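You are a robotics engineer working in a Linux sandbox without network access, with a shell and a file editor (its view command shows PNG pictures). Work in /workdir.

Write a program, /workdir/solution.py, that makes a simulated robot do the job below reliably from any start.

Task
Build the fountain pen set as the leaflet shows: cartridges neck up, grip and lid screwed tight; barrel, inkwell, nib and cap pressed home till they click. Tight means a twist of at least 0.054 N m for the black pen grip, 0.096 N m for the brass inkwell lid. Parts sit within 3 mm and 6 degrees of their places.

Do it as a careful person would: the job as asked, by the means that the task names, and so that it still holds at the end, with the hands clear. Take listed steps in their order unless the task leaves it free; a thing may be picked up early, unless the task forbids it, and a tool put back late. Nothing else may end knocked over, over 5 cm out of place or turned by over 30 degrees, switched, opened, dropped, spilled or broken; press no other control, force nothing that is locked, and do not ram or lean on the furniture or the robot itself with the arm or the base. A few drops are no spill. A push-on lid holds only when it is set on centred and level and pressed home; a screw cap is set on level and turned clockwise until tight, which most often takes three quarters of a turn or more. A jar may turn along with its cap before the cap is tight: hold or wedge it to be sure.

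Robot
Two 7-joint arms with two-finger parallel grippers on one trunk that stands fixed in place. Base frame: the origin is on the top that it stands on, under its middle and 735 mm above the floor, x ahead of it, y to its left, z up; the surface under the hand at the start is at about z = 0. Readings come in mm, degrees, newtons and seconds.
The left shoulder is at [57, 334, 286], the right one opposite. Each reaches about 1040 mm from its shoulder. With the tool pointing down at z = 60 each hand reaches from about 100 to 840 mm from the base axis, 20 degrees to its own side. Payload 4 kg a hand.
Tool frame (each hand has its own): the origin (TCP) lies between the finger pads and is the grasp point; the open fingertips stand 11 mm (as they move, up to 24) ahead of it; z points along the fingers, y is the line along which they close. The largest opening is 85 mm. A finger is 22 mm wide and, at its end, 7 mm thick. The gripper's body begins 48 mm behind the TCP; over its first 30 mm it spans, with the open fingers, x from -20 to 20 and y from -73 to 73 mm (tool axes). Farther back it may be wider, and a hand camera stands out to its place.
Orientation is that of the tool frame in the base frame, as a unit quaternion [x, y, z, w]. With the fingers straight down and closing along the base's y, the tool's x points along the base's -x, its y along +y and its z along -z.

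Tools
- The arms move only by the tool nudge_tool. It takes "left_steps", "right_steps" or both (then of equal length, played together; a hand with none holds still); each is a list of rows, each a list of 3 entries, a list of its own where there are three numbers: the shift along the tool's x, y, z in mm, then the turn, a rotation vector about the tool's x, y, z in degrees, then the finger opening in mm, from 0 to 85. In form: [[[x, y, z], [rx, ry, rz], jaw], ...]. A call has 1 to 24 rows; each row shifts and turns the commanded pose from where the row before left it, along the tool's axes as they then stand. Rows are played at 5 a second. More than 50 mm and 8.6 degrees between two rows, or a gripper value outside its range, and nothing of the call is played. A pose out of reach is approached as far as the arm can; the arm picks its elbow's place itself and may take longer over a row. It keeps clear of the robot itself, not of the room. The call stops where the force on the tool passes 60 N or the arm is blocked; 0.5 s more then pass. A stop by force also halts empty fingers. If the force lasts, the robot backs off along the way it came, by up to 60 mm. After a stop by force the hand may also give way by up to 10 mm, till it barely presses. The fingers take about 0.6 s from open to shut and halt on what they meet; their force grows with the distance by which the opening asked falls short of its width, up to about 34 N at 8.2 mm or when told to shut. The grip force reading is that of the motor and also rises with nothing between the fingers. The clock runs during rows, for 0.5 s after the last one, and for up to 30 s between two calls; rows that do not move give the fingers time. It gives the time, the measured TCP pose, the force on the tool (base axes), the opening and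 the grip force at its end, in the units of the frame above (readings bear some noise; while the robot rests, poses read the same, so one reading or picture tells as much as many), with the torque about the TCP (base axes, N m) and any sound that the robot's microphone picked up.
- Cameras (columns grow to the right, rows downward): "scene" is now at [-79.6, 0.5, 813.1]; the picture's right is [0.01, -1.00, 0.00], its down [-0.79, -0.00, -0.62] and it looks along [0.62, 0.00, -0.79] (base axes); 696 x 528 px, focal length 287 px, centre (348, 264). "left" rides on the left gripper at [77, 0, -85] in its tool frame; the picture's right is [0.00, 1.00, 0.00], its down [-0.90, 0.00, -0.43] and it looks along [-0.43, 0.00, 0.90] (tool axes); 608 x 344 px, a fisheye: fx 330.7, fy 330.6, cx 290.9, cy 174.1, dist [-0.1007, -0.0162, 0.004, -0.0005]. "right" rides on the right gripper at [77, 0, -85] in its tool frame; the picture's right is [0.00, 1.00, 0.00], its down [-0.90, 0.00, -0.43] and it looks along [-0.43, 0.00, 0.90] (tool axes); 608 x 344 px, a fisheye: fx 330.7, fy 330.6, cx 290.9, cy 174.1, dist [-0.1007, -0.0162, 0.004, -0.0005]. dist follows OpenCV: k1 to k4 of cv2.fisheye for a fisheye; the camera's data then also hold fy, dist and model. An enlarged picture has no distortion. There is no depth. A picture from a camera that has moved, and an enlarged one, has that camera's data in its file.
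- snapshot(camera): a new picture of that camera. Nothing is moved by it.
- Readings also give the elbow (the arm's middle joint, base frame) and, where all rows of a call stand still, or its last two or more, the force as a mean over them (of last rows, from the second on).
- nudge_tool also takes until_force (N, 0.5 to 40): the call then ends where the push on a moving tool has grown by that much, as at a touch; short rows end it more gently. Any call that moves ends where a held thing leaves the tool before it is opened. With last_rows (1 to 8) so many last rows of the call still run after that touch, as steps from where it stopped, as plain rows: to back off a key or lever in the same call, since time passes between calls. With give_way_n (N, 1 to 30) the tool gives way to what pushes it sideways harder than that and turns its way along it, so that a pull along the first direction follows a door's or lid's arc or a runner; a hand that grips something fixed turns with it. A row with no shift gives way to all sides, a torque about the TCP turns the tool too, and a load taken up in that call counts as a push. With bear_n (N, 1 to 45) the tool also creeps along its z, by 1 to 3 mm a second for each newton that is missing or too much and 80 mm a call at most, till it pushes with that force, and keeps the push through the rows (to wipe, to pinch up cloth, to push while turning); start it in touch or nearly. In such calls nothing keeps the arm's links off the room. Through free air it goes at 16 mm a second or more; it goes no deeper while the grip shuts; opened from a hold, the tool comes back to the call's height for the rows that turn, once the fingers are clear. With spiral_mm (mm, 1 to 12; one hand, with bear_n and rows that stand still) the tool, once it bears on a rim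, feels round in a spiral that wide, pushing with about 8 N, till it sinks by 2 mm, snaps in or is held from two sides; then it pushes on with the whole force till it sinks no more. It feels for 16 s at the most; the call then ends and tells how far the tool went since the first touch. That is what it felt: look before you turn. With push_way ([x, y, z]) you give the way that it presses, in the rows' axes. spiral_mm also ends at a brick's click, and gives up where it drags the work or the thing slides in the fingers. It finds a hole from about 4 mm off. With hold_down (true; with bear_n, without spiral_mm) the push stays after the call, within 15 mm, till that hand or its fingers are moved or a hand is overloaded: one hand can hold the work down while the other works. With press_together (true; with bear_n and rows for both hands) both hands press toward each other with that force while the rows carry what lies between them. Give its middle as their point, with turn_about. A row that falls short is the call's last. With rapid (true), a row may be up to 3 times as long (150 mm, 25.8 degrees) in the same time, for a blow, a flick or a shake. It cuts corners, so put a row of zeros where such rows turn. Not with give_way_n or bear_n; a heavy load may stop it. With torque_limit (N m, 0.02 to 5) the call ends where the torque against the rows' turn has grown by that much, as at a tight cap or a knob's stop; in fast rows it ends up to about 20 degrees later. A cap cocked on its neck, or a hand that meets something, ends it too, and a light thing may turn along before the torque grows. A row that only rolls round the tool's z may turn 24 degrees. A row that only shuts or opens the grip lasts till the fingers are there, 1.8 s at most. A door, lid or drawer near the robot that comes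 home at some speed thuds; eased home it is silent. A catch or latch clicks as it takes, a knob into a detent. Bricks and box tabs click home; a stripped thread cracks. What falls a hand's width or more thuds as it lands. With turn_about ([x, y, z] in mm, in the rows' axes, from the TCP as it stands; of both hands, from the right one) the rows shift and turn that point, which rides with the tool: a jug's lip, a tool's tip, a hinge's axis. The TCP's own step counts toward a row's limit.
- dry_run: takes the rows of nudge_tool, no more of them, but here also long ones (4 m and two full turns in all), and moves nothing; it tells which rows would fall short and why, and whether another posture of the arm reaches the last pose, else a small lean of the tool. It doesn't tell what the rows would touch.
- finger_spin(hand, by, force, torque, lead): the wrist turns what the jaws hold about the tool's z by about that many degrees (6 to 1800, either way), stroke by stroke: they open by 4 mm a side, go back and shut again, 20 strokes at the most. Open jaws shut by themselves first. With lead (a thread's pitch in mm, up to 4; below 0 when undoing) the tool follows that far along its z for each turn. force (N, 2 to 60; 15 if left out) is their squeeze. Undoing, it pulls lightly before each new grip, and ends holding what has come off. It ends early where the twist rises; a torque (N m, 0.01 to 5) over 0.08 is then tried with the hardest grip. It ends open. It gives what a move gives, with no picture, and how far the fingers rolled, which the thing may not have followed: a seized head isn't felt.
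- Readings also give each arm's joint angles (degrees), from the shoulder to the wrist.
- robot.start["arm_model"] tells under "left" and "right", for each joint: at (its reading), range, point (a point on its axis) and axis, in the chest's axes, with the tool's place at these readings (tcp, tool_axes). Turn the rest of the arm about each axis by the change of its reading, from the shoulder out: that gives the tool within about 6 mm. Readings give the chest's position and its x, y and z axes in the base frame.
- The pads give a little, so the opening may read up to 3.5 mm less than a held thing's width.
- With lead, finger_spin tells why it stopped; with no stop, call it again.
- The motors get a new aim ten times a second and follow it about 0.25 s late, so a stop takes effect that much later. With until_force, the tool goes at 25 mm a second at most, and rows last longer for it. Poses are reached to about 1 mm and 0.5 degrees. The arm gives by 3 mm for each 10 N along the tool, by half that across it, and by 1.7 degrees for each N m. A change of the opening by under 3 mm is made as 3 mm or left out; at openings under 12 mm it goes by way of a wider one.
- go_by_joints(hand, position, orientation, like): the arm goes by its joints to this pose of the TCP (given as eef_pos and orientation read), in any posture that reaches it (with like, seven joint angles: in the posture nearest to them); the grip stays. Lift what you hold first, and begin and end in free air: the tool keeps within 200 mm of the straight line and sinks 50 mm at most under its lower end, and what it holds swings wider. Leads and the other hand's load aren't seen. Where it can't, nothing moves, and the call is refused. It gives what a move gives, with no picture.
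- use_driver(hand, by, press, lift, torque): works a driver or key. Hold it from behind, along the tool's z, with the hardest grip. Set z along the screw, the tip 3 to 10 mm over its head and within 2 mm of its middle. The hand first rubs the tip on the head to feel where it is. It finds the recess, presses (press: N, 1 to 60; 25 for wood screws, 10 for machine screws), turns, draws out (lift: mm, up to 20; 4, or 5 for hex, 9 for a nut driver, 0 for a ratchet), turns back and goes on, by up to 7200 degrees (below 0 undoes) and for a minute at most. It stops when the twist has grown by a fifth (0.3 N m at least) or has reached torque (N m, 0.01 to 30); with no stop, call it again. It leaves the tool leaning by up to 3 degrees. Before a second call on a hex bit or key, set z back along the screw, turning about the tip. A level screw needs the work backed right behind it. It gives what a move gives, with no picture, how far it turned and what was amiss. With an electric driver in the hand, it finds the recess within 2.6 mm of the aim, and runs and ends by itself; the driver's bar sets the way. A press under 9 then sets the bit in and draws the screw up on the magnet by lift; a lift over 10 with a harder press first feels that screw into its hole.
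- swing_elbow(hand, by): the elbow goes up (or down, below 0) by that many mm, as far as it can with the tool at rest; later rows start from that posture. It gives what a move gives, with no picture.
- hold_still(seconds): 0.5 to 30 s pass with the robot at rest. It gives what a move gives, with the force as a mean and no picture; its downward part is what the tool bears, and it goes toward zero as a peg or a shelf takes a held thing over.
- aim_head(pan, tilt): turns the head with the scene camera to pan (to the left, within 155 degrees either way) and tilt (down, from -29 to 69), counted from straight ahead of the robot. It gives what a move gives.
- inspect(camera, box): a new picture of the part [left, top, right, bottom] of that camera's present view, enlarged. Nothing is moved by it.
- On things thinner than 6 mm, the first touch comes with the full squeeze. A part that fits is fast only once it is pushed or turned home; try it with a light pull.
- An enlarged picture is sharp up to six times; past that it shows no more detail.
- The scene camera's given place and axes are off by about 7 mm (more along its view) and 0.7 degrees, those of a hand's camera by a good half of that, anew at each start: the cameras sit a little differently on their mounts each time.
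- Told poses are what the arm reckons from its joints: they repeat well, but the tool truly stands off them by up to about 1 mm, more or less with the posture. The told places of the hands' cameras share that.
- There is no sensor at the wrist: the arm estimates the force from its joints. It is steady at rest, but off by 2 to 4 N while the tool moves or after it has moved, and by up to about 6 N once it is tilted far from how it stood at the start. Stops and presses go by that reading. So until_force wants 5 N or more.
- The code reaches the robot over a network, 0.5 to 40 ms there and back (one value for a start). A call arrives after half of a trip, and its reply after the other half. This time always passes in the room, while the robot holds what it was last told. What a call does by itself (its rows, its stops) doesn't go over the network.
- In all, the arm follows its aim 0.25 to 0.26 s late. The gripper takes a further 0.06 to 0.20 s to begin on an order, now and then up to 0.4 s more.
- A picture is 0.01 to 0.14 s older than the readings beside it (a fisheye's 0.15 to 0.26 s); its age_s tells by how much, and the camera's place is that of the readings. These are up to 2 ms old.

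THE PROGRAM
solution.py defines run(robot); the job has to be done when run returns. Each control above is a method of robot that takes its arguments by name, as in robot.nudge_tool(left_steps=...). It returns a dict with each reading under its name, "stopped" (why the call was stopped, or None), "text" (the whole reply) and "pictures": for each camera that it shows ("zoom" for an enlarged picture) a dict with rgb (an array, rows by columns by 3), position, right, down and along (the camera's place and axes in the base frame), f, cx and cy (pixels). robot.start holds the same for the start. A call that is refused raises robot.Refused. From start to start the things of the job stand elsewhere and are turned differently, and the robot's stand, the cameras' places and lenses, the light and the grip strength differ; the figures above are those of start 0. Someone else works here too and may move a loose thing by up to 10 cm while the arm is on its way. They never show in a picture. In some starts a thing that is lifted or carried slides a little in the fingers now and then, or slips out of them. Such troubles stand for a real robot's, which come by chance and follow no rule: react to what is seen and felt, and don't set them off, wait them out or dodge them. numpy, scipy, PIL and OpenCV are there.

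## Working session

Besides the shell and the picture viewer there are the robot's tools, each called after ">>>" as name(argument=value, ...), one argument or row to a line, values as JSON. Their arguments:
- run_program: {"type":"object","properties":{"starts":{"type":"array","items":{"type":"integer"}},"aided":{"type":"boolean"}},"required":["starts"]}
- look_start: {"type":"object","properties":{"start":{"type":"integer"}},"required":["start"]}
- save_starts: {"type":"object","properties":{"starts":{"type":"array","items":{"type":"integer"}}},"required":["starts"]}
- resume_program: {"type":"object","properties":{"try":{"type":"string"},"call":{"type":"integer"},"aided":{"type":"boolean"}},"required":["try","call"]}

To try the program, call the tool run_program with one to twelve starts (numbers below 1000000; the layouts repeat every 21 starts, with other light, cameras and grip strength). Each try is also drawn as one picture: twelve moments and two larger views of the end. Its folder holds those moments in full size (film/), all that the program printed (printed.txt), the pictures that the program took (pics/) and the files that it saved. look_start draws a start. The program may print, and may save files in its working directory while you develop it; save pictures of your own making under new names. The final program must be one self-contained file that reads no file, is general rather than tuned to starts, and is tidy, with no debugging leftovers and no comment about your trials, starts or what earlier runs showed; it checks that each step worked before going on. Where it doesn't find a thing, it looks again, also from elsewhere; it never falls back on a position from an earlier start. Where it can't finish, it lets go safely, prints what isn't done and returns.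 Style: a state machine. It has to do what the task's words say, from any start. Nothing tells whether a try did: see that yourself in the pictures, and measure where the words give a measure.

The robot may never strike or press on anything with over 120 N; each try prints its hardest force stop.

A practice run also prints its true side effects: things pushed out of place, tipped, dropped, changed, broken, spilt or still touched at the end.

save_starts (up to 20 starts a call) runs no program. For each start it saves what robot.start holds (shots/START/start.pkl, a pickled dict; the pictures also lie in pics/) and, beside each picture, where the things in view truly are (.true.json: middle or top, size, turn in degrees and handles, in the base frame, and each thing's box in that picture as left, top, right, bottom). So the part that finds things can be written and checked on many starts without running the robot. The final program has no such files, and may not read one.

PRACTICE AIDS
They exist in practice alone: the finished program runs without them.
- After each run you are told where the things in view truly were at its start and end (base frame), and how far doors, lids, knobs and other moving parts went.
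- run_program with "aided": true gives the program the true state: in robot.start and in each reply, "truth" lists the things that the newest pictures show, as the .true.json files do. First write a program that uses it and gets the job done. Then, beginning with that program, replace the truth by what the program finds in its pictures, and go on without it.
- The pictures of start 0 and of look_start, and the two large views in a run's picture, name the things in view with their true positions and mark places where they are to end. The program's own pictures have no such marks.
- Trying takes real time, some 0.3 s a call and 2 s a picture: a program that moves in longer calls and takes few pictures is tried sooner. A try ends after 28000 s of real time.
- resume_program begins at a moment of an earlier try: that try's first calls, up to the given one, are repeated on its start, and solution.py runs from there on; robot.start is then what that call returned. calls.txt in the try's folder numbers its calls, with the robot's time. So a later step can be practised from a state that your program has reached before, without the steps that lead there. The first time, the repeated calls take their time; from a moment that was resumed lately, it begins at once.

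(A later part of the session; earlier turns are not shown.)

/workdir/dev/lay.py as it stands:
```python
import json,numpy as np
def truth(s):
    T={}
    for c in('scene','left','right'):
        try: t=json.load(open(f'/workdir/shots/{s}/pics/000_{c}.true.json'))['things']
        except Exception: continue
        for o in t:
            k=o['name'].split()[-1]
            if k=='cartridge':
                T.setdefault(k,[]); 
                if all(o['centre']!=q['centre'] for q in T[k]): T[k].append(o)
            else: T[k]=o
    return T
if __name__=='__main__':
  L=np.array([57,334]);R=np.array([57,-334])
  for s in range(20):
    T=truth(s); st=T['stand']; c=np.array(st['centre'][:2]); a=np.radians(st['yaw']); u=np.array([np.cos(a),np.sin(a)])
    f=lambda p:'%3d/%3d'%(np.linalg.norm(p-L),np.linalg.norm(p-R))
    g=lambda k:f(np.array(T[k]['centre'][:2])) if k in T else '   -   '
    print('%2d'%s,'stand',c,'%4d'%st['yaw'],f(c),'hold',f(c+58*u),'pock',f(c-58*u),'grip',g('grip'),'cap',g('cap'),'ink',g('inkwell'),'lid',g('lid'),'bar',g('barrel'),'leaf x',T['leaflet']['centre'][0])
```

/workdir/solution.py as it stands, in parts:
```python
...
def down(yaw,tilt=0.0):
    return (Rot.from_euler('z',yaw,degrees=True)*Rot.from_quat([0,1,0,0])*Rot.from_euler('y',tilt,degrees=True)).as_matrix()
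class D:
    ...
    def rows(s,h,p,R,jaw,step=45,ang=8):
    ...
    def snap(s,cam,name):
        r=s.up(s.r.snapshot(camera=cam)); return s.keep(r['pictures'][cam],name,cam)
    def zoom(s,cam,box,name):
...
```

View /tmp/a.png

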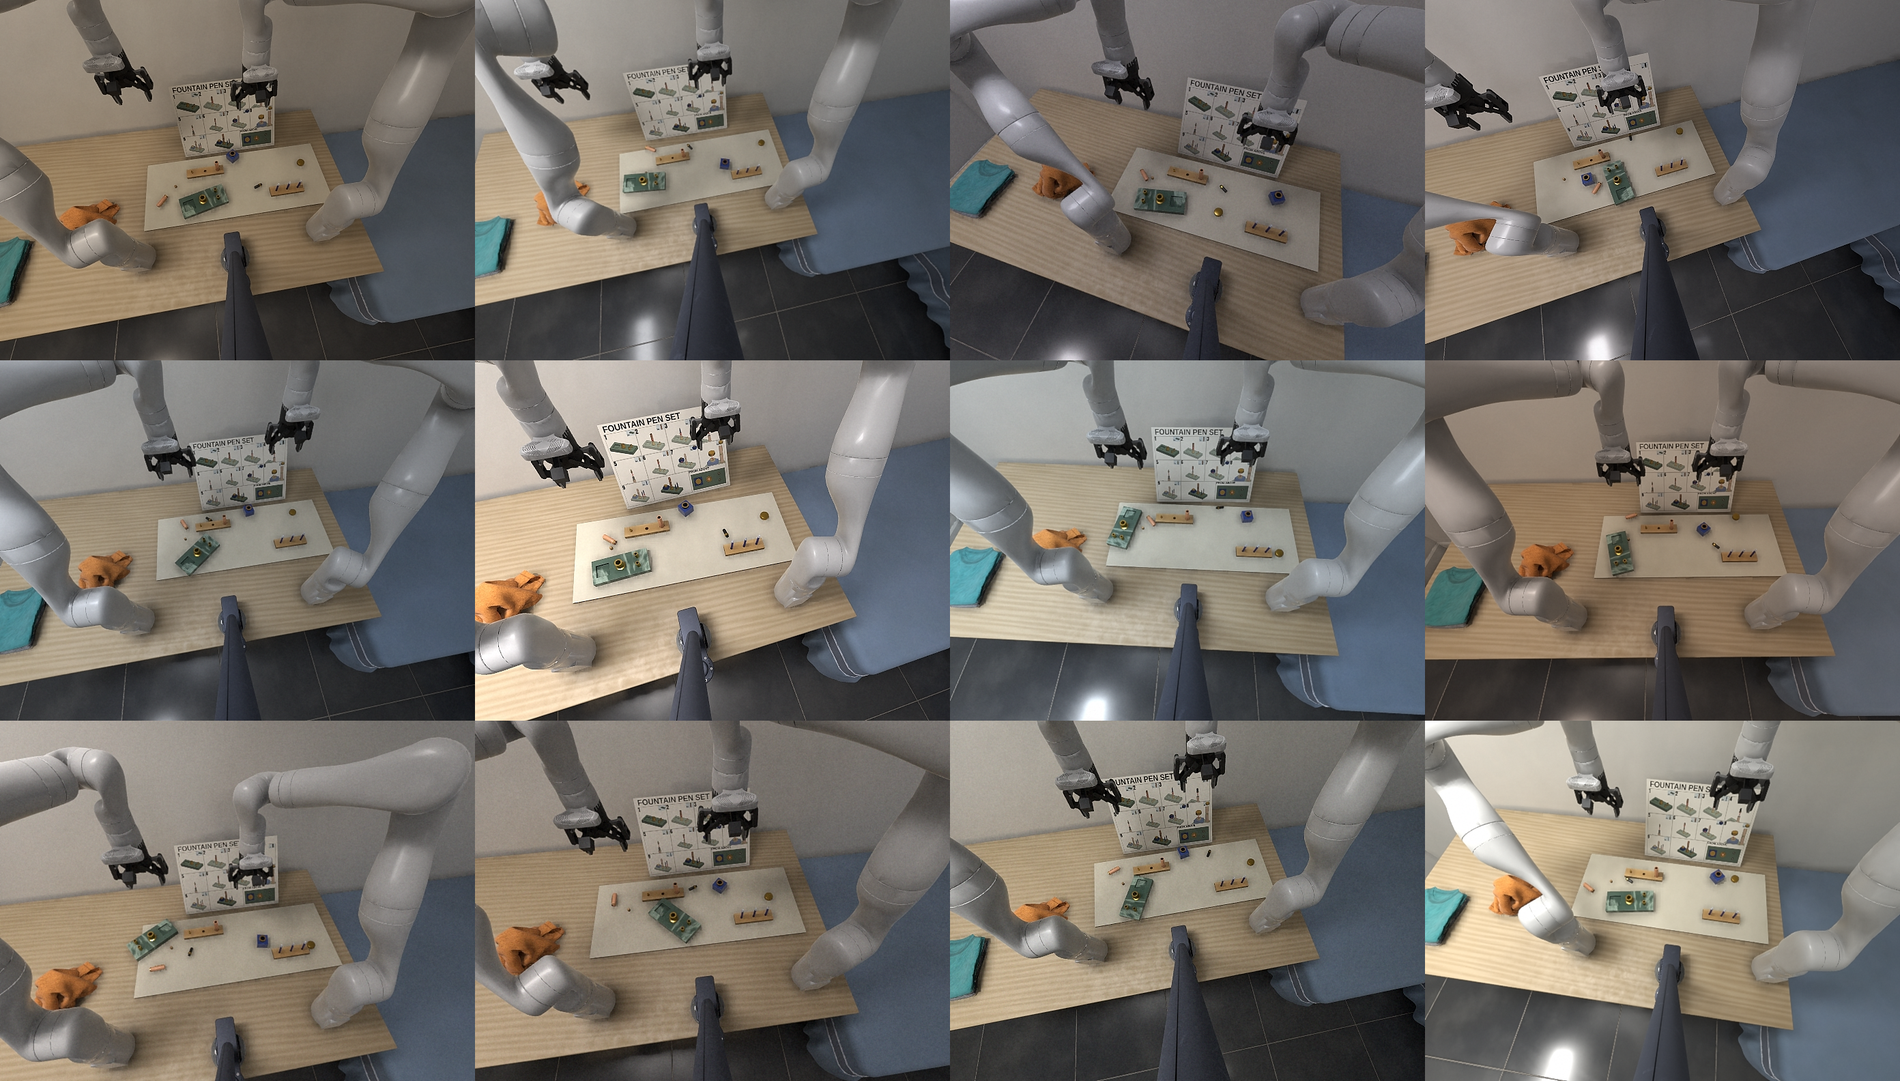

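```bash
cd /workdir
python - <<'E'
import sys,pickle; sys.path.insert(0,'dev')
from lay import *
from scipy.spatial.transform import Rotation as Rot
np.set_printoptions(precision=2,suppress=True,linewidth=200)
for s in range(20):
    T=truth(s); b=T['board']; l=T['leaflet']; d=pickle.load(open(f'shots/{s}/start.pkl','rb')); o=[]
    for h in('left','right'):
        R=Rot.from_quat(d[h+'_orientation']).as_matrix(); p=d['pictures'][h]; a=R.T@p['along']
        o+=[R.T@(np.array(p['position'])-d[h+'_eef_pos']),round(np.degrees(np.arctan2(-a[0],a[2])),1),round(p['f']),p['cx'],p['cy']]
    print(s,np.array(l['centre'][:2])-b['centre'][:2],l['yaw'],b['yaw'],*o,d['left_eef_pos'][2],d['right_eef_pos'][2],d['arm_model']['left']['point'][1][:2])
print({k:(v if k!='rgb' else v.shape) for k,v in d['pictures']['left'].items()}); print(list(d.keys()))
E
```

```text
0 [281. -13.] -90.0 -91.0 [ 76.73   0.23 -84.35] 25.4 331 290.9 174.1 [ 77.5    0.77 -84.5 ] 25.4 331 290.9 174.1 265.1 274.2 [56.6, 334.2]
1 [267.   0.] -90.0 -90.0 [ 76.77  -0.42 -84.05] 25.5 331 290.9 174.1 [ 76.1    0.85 -84.6 ] 25.4 331 290.9 174.1 336.2 294.8 [58.1, 335.0]
2 [300.  37.] -90.0 -90.0 [ 76.9   0.6 -84.1] 25.6 331 290.9 174.1 [ 77.57  -0.09 -84.45] 25.6 331 290.9 174.1 288.4 311.3 [63.2, 334.3]
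3 [268.  -9.] -91.0 -90.0 [ 76.63   0.33 -84.05] 25.5 331 290.9 174.1 [ 77.9    0.5  -84.37] 25.5 331 290.9 174.1 305.8 286.8 [64.8, 327.7]
4 [267. -17.] -90.0 -90.0 [ 76.9  -0.6 -84.3] 25.6 331 290.9 174.1 [ 76.4   0.  -84.8] 25.5 331 290.9 174.1 318.5 282.2 [64.8, 327.6]
5 [271. -40.] -89.0 -90.0 [ 76.9    0.15 -84.1 ] 25.4 331 290.9 174.1 [ 77.6   0.9 -84.5] 25.5 331 290.9 174.1 318.7 345.6 [60.1, 335.4]
6 [267.   0.] -90.0 -90.0 [ 76.4    0.54 -83.8 ] 25.6 331 290.9 174.1 [ 77.6   0.8 -84.4] 25.5 331 290.9 174.1 275.7 347.3 [56.1, 333.7]
7 [275. -26.] -90.0 -89.0 [ 76.46  -0.22 -84.41] 25.5 331 290.9 174.1 [ 76.33   0.77 -84.35] 25.6 331 290.9 174.1 283.8 294.0 [58.4, 335.1]
8 [296. -28.] -89.0 -94.0 [ 77.2   0.4 -84.3] 25.5 331 290.9 174.1 [ 77.33  -1.2  -84.35] 25.4 331 290.9 174.1 302.0 262.8 [59.7, 335.4]
9 [266.  24.] -90.0 -90.0 [ 77.1   0.5 -84.1] 25.4 331 290.9 174.1 [ 77.77  -0.62 -84.54] 25.4 331 290.9 174.1 257.5 286.1 [60.0, 335.4]
10 [270.   5.] -88.0 -90.0 [ 76.93  -0.6  -84.35] 25.5 331 290.9 174.1 [ 75.53   0.17 -84.15] 25.5 331 290.9 174.1 289.9 284.3 [59.2, 335.3]
11 [267.   0.] -90.0 -90.0 [ 77.2   -0.55 -84.4 ] 25.5 331 290.9 174.1 [ 75.9  -0.2 -84.3] 25.6 331 290.9 174.1 282.7 307.8 [60.1, 335.4]
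12 [268.  -6.] -90.0 -90.0 [ 77.2   0.6 -84.4] 25.5 331 290.9 174.1 [ 77.6  -0.8 -84.5] 25.5 331 290.9 174.1 280.1 315.4 [58.5, 335.2]
13 [276.  23.] -91.0 -91.0 [ 76.83  -0.43 -84.15] 25.4 331 290.9 174.1 [ 75.93   0.25 -84.55] 25.4 331 290.9 174.1 320.7 296.7 [61.1, 335.3]
14 [276. -13.] -90.0 -90.0 [ 77.    -0.45 -84.2 ] 25.6 331 290.9 174.1 [ 75.93   0.   -84.75] 25.5 331 290.9 174.1 333.3 256.1 [60.2, 335.4]
15 [272. -30.] -89.0 -90.0 [ 77.03  -0.2  -84.05] 25.4 331 290.9 174.1 [ 76.3  -0.7 -84.5] 25.5 331 290.9 174.1 313.7 352.7 [56.5, 334.1]
16 [271. -27.] -90.0 -90.0 [ 77.03   0.06 -84.46] 25.4 331 290.9 174.1 [ 77.2   -0.78 -85.2 ] 25.5 331 290.9 174.1 326.3 337.5 [56.0, 333.6]
17 [271.  34.] -91.0 -90.0 [ 77.1   -0.15 -84.5 ] 25.5 331 290.9 174.1 [ 76.2  -0.5 -84.7] 25.5 331 290.9 174.1 309.8 343.9 [59.2, 335.3]
18 [271. -25.] -91.0 -90.0 [ 76.6  -0.4 -84.6] 25.4 331 290.9 174.1 [ 76.     0.18 -84.6 ] 25.4 331 290.9 174.1 352.5 309.9 [57.9, 335.0]
19 [274. -72.] -91.0 -91.0 [ 76.8  -0.5 -84.3] 25.4 331 290.9 174.1 [ 75.9    0.08 -84.5 ] 25.5 331 290.9 174.1 255.3 338.8 [63.8, 326.2]
{'position': array([383.8, 287.6, 339.6]), 'right': array([ 0.,  1., -0.]), 'down': array([0.9 , 0.  , 0.43]), 'along': array([ 0.43, -0.  , -0.9 ]), 'f': 330.7, 'cx': 290.9, 'cy': 174.1, 'fy': 330.6, 'dist': array([-0.1 , -0.02,  0.  , -0.  ]), 'model': 'fisheye', 'age_s': 0.233, 'rgb': (344, 608, 3)}
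['stopped', 'text', 'time_s', 'left_eef_pos', 'left_orientation', 'left_force', 'left_torque', 'left_gripper_width', 'left_grasp_force', 'left_joint angles', 'left_elbow', 'right_eef_pos', 'right_orientation', 'right_force', 'right_torque', 'right_gripper_width', 'right_grasp_force', 'right_joint angles', 'right_elbow', 'chest position', 'chest axes', 'head pan, tilt', 'pictures', 'arm_model']
```

```bash
mkdir -p /workdir/dev/src && cd /workdir
cat > dev/src/1_geometry.py <<'E'
"""Builds the fountain pen set in the order of its leaflet.

Lengths are in mm, angles in degrees, forces in N and twists in N m.
"""
import itertools
import time
from dataclasses import dataclass, field, replace

import cv2
import numpy as np
from scipy.optimize import least_squares
from scipy.spatial.transform import Rotation

# ---------------------------------------------------------------- geometry

X, Y, Z = np.eye(3)


def vec(*values):
    return np.array(values, float)


def unit(v):
    return v / np.linalg.norm(v, axis=-1, keepdims=True)


def wrap(angle, period=360.0):
    return (angle + period / 2) % period - period / 2


def rot(rotvec):
    return Rotation.from_rotvec(rotvec, degrees=True).as_matrix()


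def rotvec_of(axes):
    return Rotation.from_matrix(axes).as_rotvec(degrees=True)


def bearing(v):
    return float(np.degrees(np.arctan2(v[1], v[0])))


def level(angle):
    """The level unit vector of a bearing."""
    return rot(angle * Z)[:, 0]


def turn_between(a, b):
    """The rotation vector of the shortest turn from direction a to direction b."""
    normal = np.cross(a, b)
    size = np.linalg.norm(normal)
    return normal * np.degrees(np.arctan2(size, a @ b)) / max(size, 1e-9)


class Pose:
    """A frame: its origin, and its axes as the columns of a matrix."""

    def __init__(self, origin=(0, 0, 0), axes=np.eye(3)):
        self.origin, self.axes = np.array(origin, float), np.array(axes, float)

    def __matmul__(self, other):
        return Pose(self.place(other.origin), self.axes @ other.axes)

    def place(self, points):
        return np.asarray(points, float) @ self.axes.T + self.origin

    def local(self, points):
        return (np.asarray(points, float) - self.origin) @ self.axes

    def inverse(self):
        return Pose(-self.origin @ self.axes, self.axes.T)

    def shifted(self, by):
        return Pose(self.origin + by, self.axes)

    def at_height(self, z):
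        return self.shifted((z - self.origin[2]) * Z)

    def turned(self, rotvec, about=None):
        about = self.origin if about is None else about
        return Pose(about + rot(rotvec) @ (self.origin - about), rot(rotvec) @ self.axes)

    @property
    def yaw(self):
        return bearing(self.axes[:, 0])

    @property
    def tilt(self):
        return float(np.linalg.norm(turn_between(Z, self.axes[:, 2])))


def upright(origin, yaw=0.0):
    return Pose(origin, rot(yaw * Z))


def lying(origin, toward):
    """A frame with its z level along a bearing and its x straight down."""
    return Pose(origin, np.column_stack([-Z, np.cross(level(toward), -Z), level(toward)]))


def pointing_down(origin, heading, lean=(0, 0, 0)):
    """A tool pose with its camera toward a heading, leant by a rotation vector."""
    return Pose(origin, rot(lean) @ rot(heading * Z) @ np.diag([1.0, -1.0, -1.0]))


def heading_and_lean(tool):
    lean = turn_between(-Z, tool.axes[:, 2])
    return bearing(rot(-lean) @ tool.axes[:, 0]), lean


class Setback(Exception):
    """A step didn't work out and has to be taken up again."""


E
cat > dev/src/4_arms.py <<'E'
# -------------------------------------------------------------------- arms

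WRIST_BACK = 310.0
MAX_ROWS = 24


def fingertip(opening):
    """How far the fingertips stand ahead of the TCP."""
    return float(np.interp(opening, [0, 20, 32, 40, 50, 60, 72, 85], [24.2, 24.1, 23.4, 22.5, 21, 18.8, 15.5, 11]))


class Link:
    """The line to the robot: keeps the newest readings and what was heard."""

    def __init__(self, robot):
        self.robot, self.readings, self.sounds = robot, robot.start, []

    def call(self, control, **arguments):
        try:
            reply = getattr(self.robot, control)(**arguments)
        except self.robot.Refused as refusal:
            raise Setback(f"{control} was refused: {refusal}") from refusal
        if "left_eef_pos" in reply:
            self.readings = reply
        self.sounds += [line[6:].strip() for line in reply["text"].splitlines() if line.startswith("heard:")]
        return reply

    def heard(self, sound):
        return any(sound in line for line in self.sounds)


class Arm:
    def __init__(self, link, name):
        self.link, self.name = link, name
        self.side = 1 if name == "left" else -1
        self.shoulder = vec(58, 334 * self.side, 286)
        self.rest = pointing_down((330, 540 * self.side, 300), 0)
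        self.jaw = 85.0

    def reading(self, what):
        return self.link.readings[f"{self.name}_{what}"]

    @property
    def tool(self):
        return Pose(self.reading("eef_pos"), Rotation.from_quat(self.reading("orientation")).as_matrix())

    @property
    def width(self):
        return self.reading("gripper_width")

    def to_wrist(self, tool):
        return tool.origin - WRIST_BACK * tool.axes[:, 2] - self.shoulder

    def swing(self, tool):
        """How far the camera faces away from straight out; the last joint has to make up for it."""
        return wrap(heading_and_lean(tool)[0] - bearing(self.to_wrist(tool)))

    def path(self, start, goal, start_swing, pace):
        """Poses from start to goal, a row apart, that never wind the last joint through its end."""
        heading0, lean0 = heading_and_lean(start)
        heading1, lean1 = heading_and_lean(goal)
        wanted = self.swing(goal) - start_swing + bearing(self.to_wrist(goal)) - bearing(self.to_wrist(start))
        roll = wanted + wrap(heading1 - heading0 - wanted)
        shift = goal.origin - start.origin
        turn = abs(roll) + np.linalg.norm(lean1 - lean0)
        count = int(np.ceil(max(np.linalg.norm(shift) / pace, turn / 8.0, 1)))
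        return [pointing_down(start.origin + t * shift, heading0 + t * roll, lean0 + t * (lean1 - lean0))
                for t in np.arange(1, count + 1) / count]

    def play(self, rows, **options):
        for first in range(0, len(rows), MAX_ROWS):
            reply = self.link.call("nudge_tool", **{f"{self.name}_steps": rows[first:first + MAX_ROWS]}, **options)
            if reply["stopped"]:
                break
        return reply

    def row(self, shift=(0, 0, 0), turn=(0, 0, 0)):
        return [[float(v) for v in shift], [float(v) for v in turn], float(self.jaw)]

    def move(self, *goals, pace=45.0, start=None, **options):
        """Goes through the goals and returns why the robot stopped short, if it did."""
        poses = [start or self.tool]
        joint = -self.side * self.reading("joint angles")[6]
        swing = joint + wrap(self.swing(poses[0]) - joint)
        for goal in goals:
            poses += self.path(poses[-1], goal, swing, pace)
            swing = self.swing(goal)
        steps = [a.inverse() @ b for a, b in zip(poses, poses[1:])]
        return self.play([self.row(step.origin, rotvec_of(step.axes)) for step in steps], **options)["stopped"]

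    def set_jaw(self, opening):
        self.jaw = opening
        self.play([self.row()] * 3)
        return self.width

    def unfold(self):
        """Takes the elbow-up posture at the arm's resting place."""
        out = bearing(self.to_wrist(self.rest))
        like = [-self.side * out, 5, 0, 105, 0, 70, self.side * out]
        self.link.call("go_by_joints", hand=self.name, position=self.rest.origin.tolist(),
                       orientation=Rotation.from_matrix(self.rest.axes).as_quat().tolist(), like=like)


E
cat > dev/log.py <<'E'
import pickle
from PIL import Image
np.set_printoptions(precision=1,suppress=True,linewidth=200)
class Log:
    def __init__(s,link): s.l=link; s.T={}; s.up(link.readings); s.sc=link.readings['pictures']['scene']
    def up(s,r):
        for o in r.get('truth') or []:
            k=o['name'].split()[-1]
            if k=='cartridge': s.T.setdefault('carts',{})[round(o['centre'][1]/20)]=o
            s.T[k]=o
        s.tl=r.get('truth'); return r
    def zoom(s,cam,box,name):
        r=s.up(s.l.call('inspect',camera=cam,box=[int(b) for b in box])); d=dict(r['pictures']['zoom']); d['truth']=s.tl; d['cam']=cam; d['T']=dict(s.T)
        d['reading']={k:v for k,v in s.l.readings.items() if k not in('pictures','text','arm_model')}
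        pickle.dump(d,open(name+'.pkl','wb')); return d
    def at(s,arm,P,half,name):
        time.sleep(.6); q=arm.tool.local(P)-[77,0,-85]; c=np.array([[0,1,0],[-.903,0,-.43],[-.43,0,.903]])@q
        r=np.hypot(c[0],c[1]); t=np.arctan2(r,c[2]); td=t*(1-.1007*t**2-.0162*t**4); u=np.array([290.9,174.1])+330.7*td*c[:2]/max(r,1e-9); hh=half/np.linalg.norm(q)*330.7
        return s.zoom(arm.name,[max(0,u[0]-hh),max(0,u[1]-hh),min(608,u[0]+hh),min(344,u[1]+hh)],name)
E
cat > dev/build.sh <<'E'
#!/bin/bash
cat /workdir/dev/src/[0-9]_*.py "$@" > /workdir/solution.py
E
chmod +x dev/build.sh
cat > dev/e20.py <<'E'
def run(robot):
    link=Link(robot); g=Log(link); A={n:Arm(link,n) for n in('left','right')}; rng=np.random.default_rng(int(abs(robot.start['left_eef_pos'][0])*10))
    for a in A.values():
        try: a.unfold()
        except Setback as e: print('UNFOLD',e)
        print(a.name,a.tool.origin,a.reading('joint angles'),link.readings['time_s'],link.readings['stopped'])
    link.call('aim_head',pan=0,tilt=62); time.sleep(.5)
    r=g.up(link.call('snapshot',camera='scene')); c=r['pictures']['scene']; pickle.dump(dict(c,truth=g.tl),open('scene.pkl','wb'))
    def pix(P): q=np.array(P,float)-c['position']; z=q@c['along']; return np.array([c['cx']+c['f']*(q@c['right'])/z,c['cy']+c['f']*(q@c['down'])/z])
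    for n,(y0,y1) in dict(sl=(-60,480),sr=(-520,20)).items():
        u=np.array([pix([x,y,9]) for x in(100,530) for y in(y0,y1)]); g.zoom('scene',[*u.min(0),*u.max(0)],n)
    T=g.T; cal=set()
    def arm_for(p,want):
        for n in (want,'left' if want=='right' else 'right'):
            if 245<np.linalg.norm((p-A[n].shoulder)[:2])<700: return A[n]
        return A[want]
    cur=None
    b=T['board']; B=upright(b['centre'][:2]+[9],b['yaw'])
    spots=[('cap',T['cap']['centre'],'left',35),('stand',T['stand']['centre'],'left',100),('nib',B.place([-180,70,21]),'left',50),('barrel',B.place([-70,70,35]),'left',80),
           ('grip',T['grip']['centre'],'right',35),('inkwell',T['inkwell']['centre'],'right',47),('lid',T['lid']['centre'],'right',35),('cart',B.place([157,-70,37]),'right',85)]
    for name,p,want,z in spots:
        p=np.array(p,float); a=arm_for(p,want)
        if cur and cur is not a: cur.move(cur.tool.at_height(220),cur.rest)
        cur=a; out=bearing(p-a.shoulder); hd=out+rng.uniform(-110,110)
        if p[0]>380 and abs(wrap(hd))<80: hd=out+rng.choice([-110,110]); hd=hd if abs(wrap(hd))>80 else 2*out-hd
        e=np.r_[rng.uniform(-9,9,2),0]; t=pointing_down(p+e,hd).at_height(max(z+90,150)); a.jaw=85 if a.name not in cal else 50
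        s=a.move(a.tool.at_height(max(a.tool.origin[2],170)),t.at_height(max(170,z+90)),t)
        if a.name not in cal: time.sleep(.6); g.zoom(a.name,[140,150,440,344],'cal_'+a.name); cal.add(a.name); a.set_jaw(50)
        g.at(a,p,110 if name=='stand' else 65,name+'_far'); print(name,a.name,'swing %.0f q7 %.0f'%(a.swing(t),a.reading('joint angles')[6]),a.tool.origin-t.origin,s,g.T.get(name,{}).get('centre'),p)
        if name in g.T and name!='nib': p=np.array(g.T[name]['centre'],float)
        t=pointing_down(p,hd).at_height(max(z+45,115)); a.move(t); g.at(a,p,60 if name=='stand' else 40,name+'_near')
    p=np.array(g.T['barrel']['centre'],float); a=A['right']
    if cur is not a: cur.move(cur.tool.at_height(220),cur.rest)
    t=pointing_down(p,90).at_height(80); a.jaw=30; a.move(a.tool.at_height(200),t.at_height(200),t.at_height(120)); g.at(a,p,40,'b_pre')
    p=np.array(g.T['barrel']['centre'],float); t=pointing_down(p,90).at_height(80); a.move(t,pace=10); a.set_jaw(0)
    def rep(n):
        g.at(a,a.tool.place([0,0,25]),35,n); o=g.T['barrel']; print(n,'%.0f'%link.readings['time_s'],a.tool.local(o['centre']),o['yaw'],o['tilt'],'w',a.width,link.sounds)
    rep('b0'); a.move(t.at_height(130),pace=15); rep('b1')
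    for i,q in enumerate([(300,-80,190),(330,150,190),(280,-50,190),(330,100,190)]):
        a.move(a.tool.at_height(190),pointing_down(q,90 if i%2 else 30),pace=30); rep('b%d'%(i+2))
        if a.width<3: break
    print({k:v['centre'] for k,v in g.T.items() if k!='carts'})
E
dev/build.sh dev/log.py dev/e20.py; python -c "import solution"
```

```text
(no output)
```

>>> run_program(
  starts=[2,3],
  aided=true,
)

```text
start 2: the program ran to its end; ended at 114 s after 62 calls; force stops 0; side effects: set barrel is still touched; picture: runs/023_start2/film.png
truly, at the start (base frame, mm): green marble stand middle [242.0, 232.0, 33.0], turned -96.0 degrees; ink cartridge middle [202.0, -188.0, 46.0], turned -90.0 degrees; ink cartridge middle [202.0, -233.0, 46.0], turned -90.0 degrees; ink cartridge middle [202.0, -278.0, 46.0], turned -90.0 degrees; six-sided pen barrel middle [341.0, 39.0, 44.0], turned -90.0 degrees; black pen grip middle [391.0, 5.0, 16.0], turned -149.0 degrees; gold pen nib middle [341.0, 149.0, 30.0], turned -90.0 degrees; peach pen cap middle [414.0, 194.0, 17.0], turned -34.0 degrees; blue inkwell middle [261.0, -142.0, 29.0], turned 71.0 degrees; brass inkwell lid middle [346.0, -349.0, 16.0], turned 83.0 degrees; pen set leaflet middle [571.0, 6.0, 133.0], turned -90.0 degrees; cream craft board middle [271.0, -31.0, 12.0], turned -90.0 degrees; orange t-shirt middle [211.0, 587.0, 38.0], its own corners (two of the hem, then the upper outer ends) [[137.0, 587.0, 1.0], [210.0, 601.0, 1.0], [264.0, 494.0, 1.0], [161.0, 672.0, 1.0]], the middle of its top edge [290.0, 578.0, 7.0], 19% lying open
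truly, at the end (base frame, mm): green marble stand middle [242.0, 232.0, 33.0], turned -96.0 degrees; six-sided pen barrel middle [331.0, 101.0, 153.0], turned -90.0 degrees; black pen grip middle [391.0, 5.0, 16.0], turned -149.0 degrees; gold pen nib middle [341.0, 149.0, 30.0], turned -90.0 degrees; peach pen cap middle [414.0, 194.0, 17.0], turned -34.0 degrees; blue inkwell middle [261.0, -142.0, 29.0], turned 71.0 degrees; brass inkwell lid middle [346.0, -349.0, 16.0], turned 83.0 degrees; cream craft board middle [271.0, -31.0, 12.0], turned -90.0 degrees; pen set leaflet middle [571.0, 6.0, 133.0], turned -90.0 degrees; orange t-shirt middle [211.0, 587.0, 38.0], its own corners (two of the hem, then the upper outer ends) [[137.0, 587.0, 1.0], [210.0, 601.0, 1.0], [264.0, 494.0, 1.0], [161.0, 672.0, 1.0]], the middle of its top edge [290.0, 578.0, 7.0], 19% lying open
left [329.9 540.5 300.2] [-31.9, 5.7, 6.9, 101.9, -0.6, 72.5, 38.8] 10.0 None
right [ 329.9 -539.6  299.6] [-33.5, 5.5, 5.1, 102.2, -0.6, 72.2, 38.8] 15.8 None
cap left swing 109 q7 -95 [-1.2 -0.6  0.2] None [414.0, 194.0, 17.0] [414. 194.  17.]
stand right swing -45 q7 -61 [ 0.1 -0.1  2. ] None [242.0, 232.0, 33.0] [242. 232.  33.]
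nib left swing -85 q7 67 [-0.  -0.7 -0.2] None [341.0, 149.0, 30.0] [341. 149.  30.]
barrel left swing -5 q7 -6 [ 0.6 -1.   0.4] None [341.0, 39.0, 44.0] [341.  39.  44.]
grip right swing 39 q7 21 [-0.3  1.4  1.4] None [391.0, 5.0, 16.0] [391.   5.  16.]
inkwell right swing 80 q7 60 [1.  0.6 0. ] None [261.0, -142.0, 29.0] [ 261. -142.   29.]
lid right swing 13 q7 7 [-0.7 -0.  -1.1] None [346.0, -349.0, 16.0] [ 346. -349.   16.]
cart left swing -87 q7 66 [ 2.3  1.  -2.3] None None [ 201. -188.   46.]
b0 98 [ 0.7  0.7 36.2] -90.0 1 w 17.1 []
b1 101 [ 1.2  1.2 36.2] -90.0 1 w 17.1 []
b2 104 [ 1.8 -0.5 36.4] -150.0 0 w 17.1 []
b3 107 [ 0.4  1.3 34.5] -90.0 1 w 17.1 []
b4 110 [ 1.7  0.4 36.5] -150.0 0 w 17.1 []
b5 113 [ 0.7  1.  36.2] -90.0 1 w 17.1 []
{'stand': [242.0, 232.0, 33.0], 'cartridge': [202.0, -278.0, 46.0], 'barrel': [331.0, 101.0, 153.0], 'grip': [391.0, 5.0, 16.0], 'nib': [341.0, 149.0, 30.0], 'cap': [414.0, 194.0, 17.0], 'inkwell': [261.0, -142.0, 29.0], 'lid': [346.0, -349.0, 16.0], 'leaflet': [571.0, 6.0, 133.0], 'board': [271.0, -31.0, 12.0], 't-shirt': [211.0, 587.0, 38.0]}

start 3: the program ran to its end; ended at 91 s after 60 calls; force stops 0; side effects: set barrel is still touched; picture: runs/023_start3/film.png
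truly, at the start (base frame, mm): green marble stand middle [237.0, 236.0, 33.0], turned 101.0 degrees; ink cartridge middle [235.0, -107.0, 46.0], turned -90.0 degrees; ink cartridge middle [235.0, -152.0, 46.0], turned -90.0 degrees; ink cartridge middle [235.0, -197.0, 46.0], turned -90.0 degrees; six-sided pen barrel middle [375.0, 120.0, 44.0], turned -90.0 degrees; black pen grip middle [359.0, 26.0, 16.0], turned -125.0 degrees; gold pen nib middle [375.0, 230.0, 30.0], turned -90.0 degrees; peach pen cap middle [327.0, 339.0, 17.0], turned -44.0 degrees; blue inkwell middle [373.0, -170.0, 29.0], turned -152.0 degrees; brass inkwell lid middle [259.0, 21.0, 16.0], turned -164.0 degrees; pen set leaflet middle [573.0, 41.0, 133.0], turned -91.0 degrees; cream craft board middle [305.0, 50.0, 12.0], turned -90.0 degrees; orange t-shirt middle [211.0, 637.0, 38.0], its own corners (two of the hem, then the upper outer ends) [[137.0, 637.0, 1.0], [210.0, 651.0, 1.0], [264.0, 544.0, 1.0], [161.0, 722.0, 1.0]], the middle of its top edge [290.0, 628.0, 7.0], 19% lying open
truly, at the end (base frame, mm): green marble stand middle [237.0, 236.0, 33.0], turned 101.0 degrees; ink cartridge middle [235.0, -107.0, 46.0], turned -90.0 degrees; ink cartridge middle [235.0, -152.0, 46.0], turned -90.0 degrees; ink cartridge middle [235.0, -197.0, 46.0], turned -90.0 degrees; six-sided pen barrel middle [330.0, 101.0, 155.0], turned -90.0 degrees; black pen grip middle [359.0, 26.0, 16.0], turned -125.0 degrees; gold pen nib middle [375.0, 230.0, 30.0], turned -90.0 degrees; peach pen cap middle [331.0, 335.0, 17.0], turned -44.0 degrees; blue inkwell middle [373.0, -170.0, 29.0], turned -152.0 degrees; brass inkwell lid middle [259.0, 21.0, 16.0], turned -164.0 degrees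; cream craft board middle [305.0, 50.0, 12.0], turned -90.0 degrees; pen set leaflet middle [573.0, 41.0, 133.0], turned -91.0 degrees; orange t-shirt middle [211.0, 637.0, 38.0], its own corners (two of the hem, then the upper outer ends) [[137.0, 637.0, 1.0], [210.0, 651.0, 1.0], [264.0, 544.0, 1.0], [161.0, 722.0, 1.0]], the middle of its top edge [290.0, 628.0, 7.0], 19% lying open
left [329.6 540.  299.6] [-34.0, 5.6, 4.6, 102.0, -0.5, 72.4, 38.9] 7.4 None
right [ 329.7 -540.3  300. ] [-34.2, 5.8, 4.6, 101.8, -0.6, 72.6, 39.1] 13.0 None
cap left swing 33 q7 -28 [ 0.3  0.3 -0.2] None [327.0, 339.0, 17.0] [327. 339.  17.]
stand right swing 28 q7 8 [ 5.4 -0.2 -3.3] None [237.0, 236.0, 33.0] [237. 236.  33.]
nib left swing 57 q7 -46 [-0.4  0.2 -0.2] None [375.0, 230.0, 30.0] [375. 230.  30.]
barrel left swing -43 q7 41 [0.7 0.4 0.1] None [375.0, 120.0, 44.0] [375. 120.  44.]
grip right swing -95 q7 -99 [-1.   0.8  0.8] None [359.0, 26.0, 16.0] [359.  26.  16.]
inkwell right swing -53 q7 -57 [-0.5 -0.6  0.7] None [373.0, -170.0, 29.0] [ 373. -170.   29.]
lid right swing -58 q7 -69 [-0.5 -0.   0.4] None [259.0, 21.0, 16.0] [259.  21.  16.]
cart right swing -42 q7 -47 [ 0.5 -0.   0.9] None None [ 235. -107.   46.]
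b0 76 [ 0.3 -0.8 35.9] -90.0 1 w 17.3 []
b1 78 [ 1.3 -0.2 36.8] -90.0 1 w 17.3 []
b2 82 [ 0.5  0.3 35.4] -150.0 1 w 17.3 []
b3 85 [ 0.4  0.2 35.7] -90.0 1 w 17.3 []
b4 88 [ 0.8 -0.2 35.9] -150.0 1 w 17.3 []
b5 91 [ 0.3 -0.2 35.8] -90.0 0 w 17.3 []
{'stand': [237.0, 236.0, 33.0], 'cartridge': [235.0, -197.0, 46.0], 'barrel': [330.0, 101.0, 155.0], 'grip': [359.0, 26.0, 16.0], 'nib': [375.0, 230.0, 30.0], 'cap': [331.0, 335.0, 17.0], 'inkwell': [373.0, -170.0, 29.0], 'lid': [259.0, 21.0, 16.0], 'leaflet': [573.0, 41.0, 133.0], 'board': [305.0, 50.0, 12.0], 't-shirt': [211.0, 637.0, 38.0]}
```

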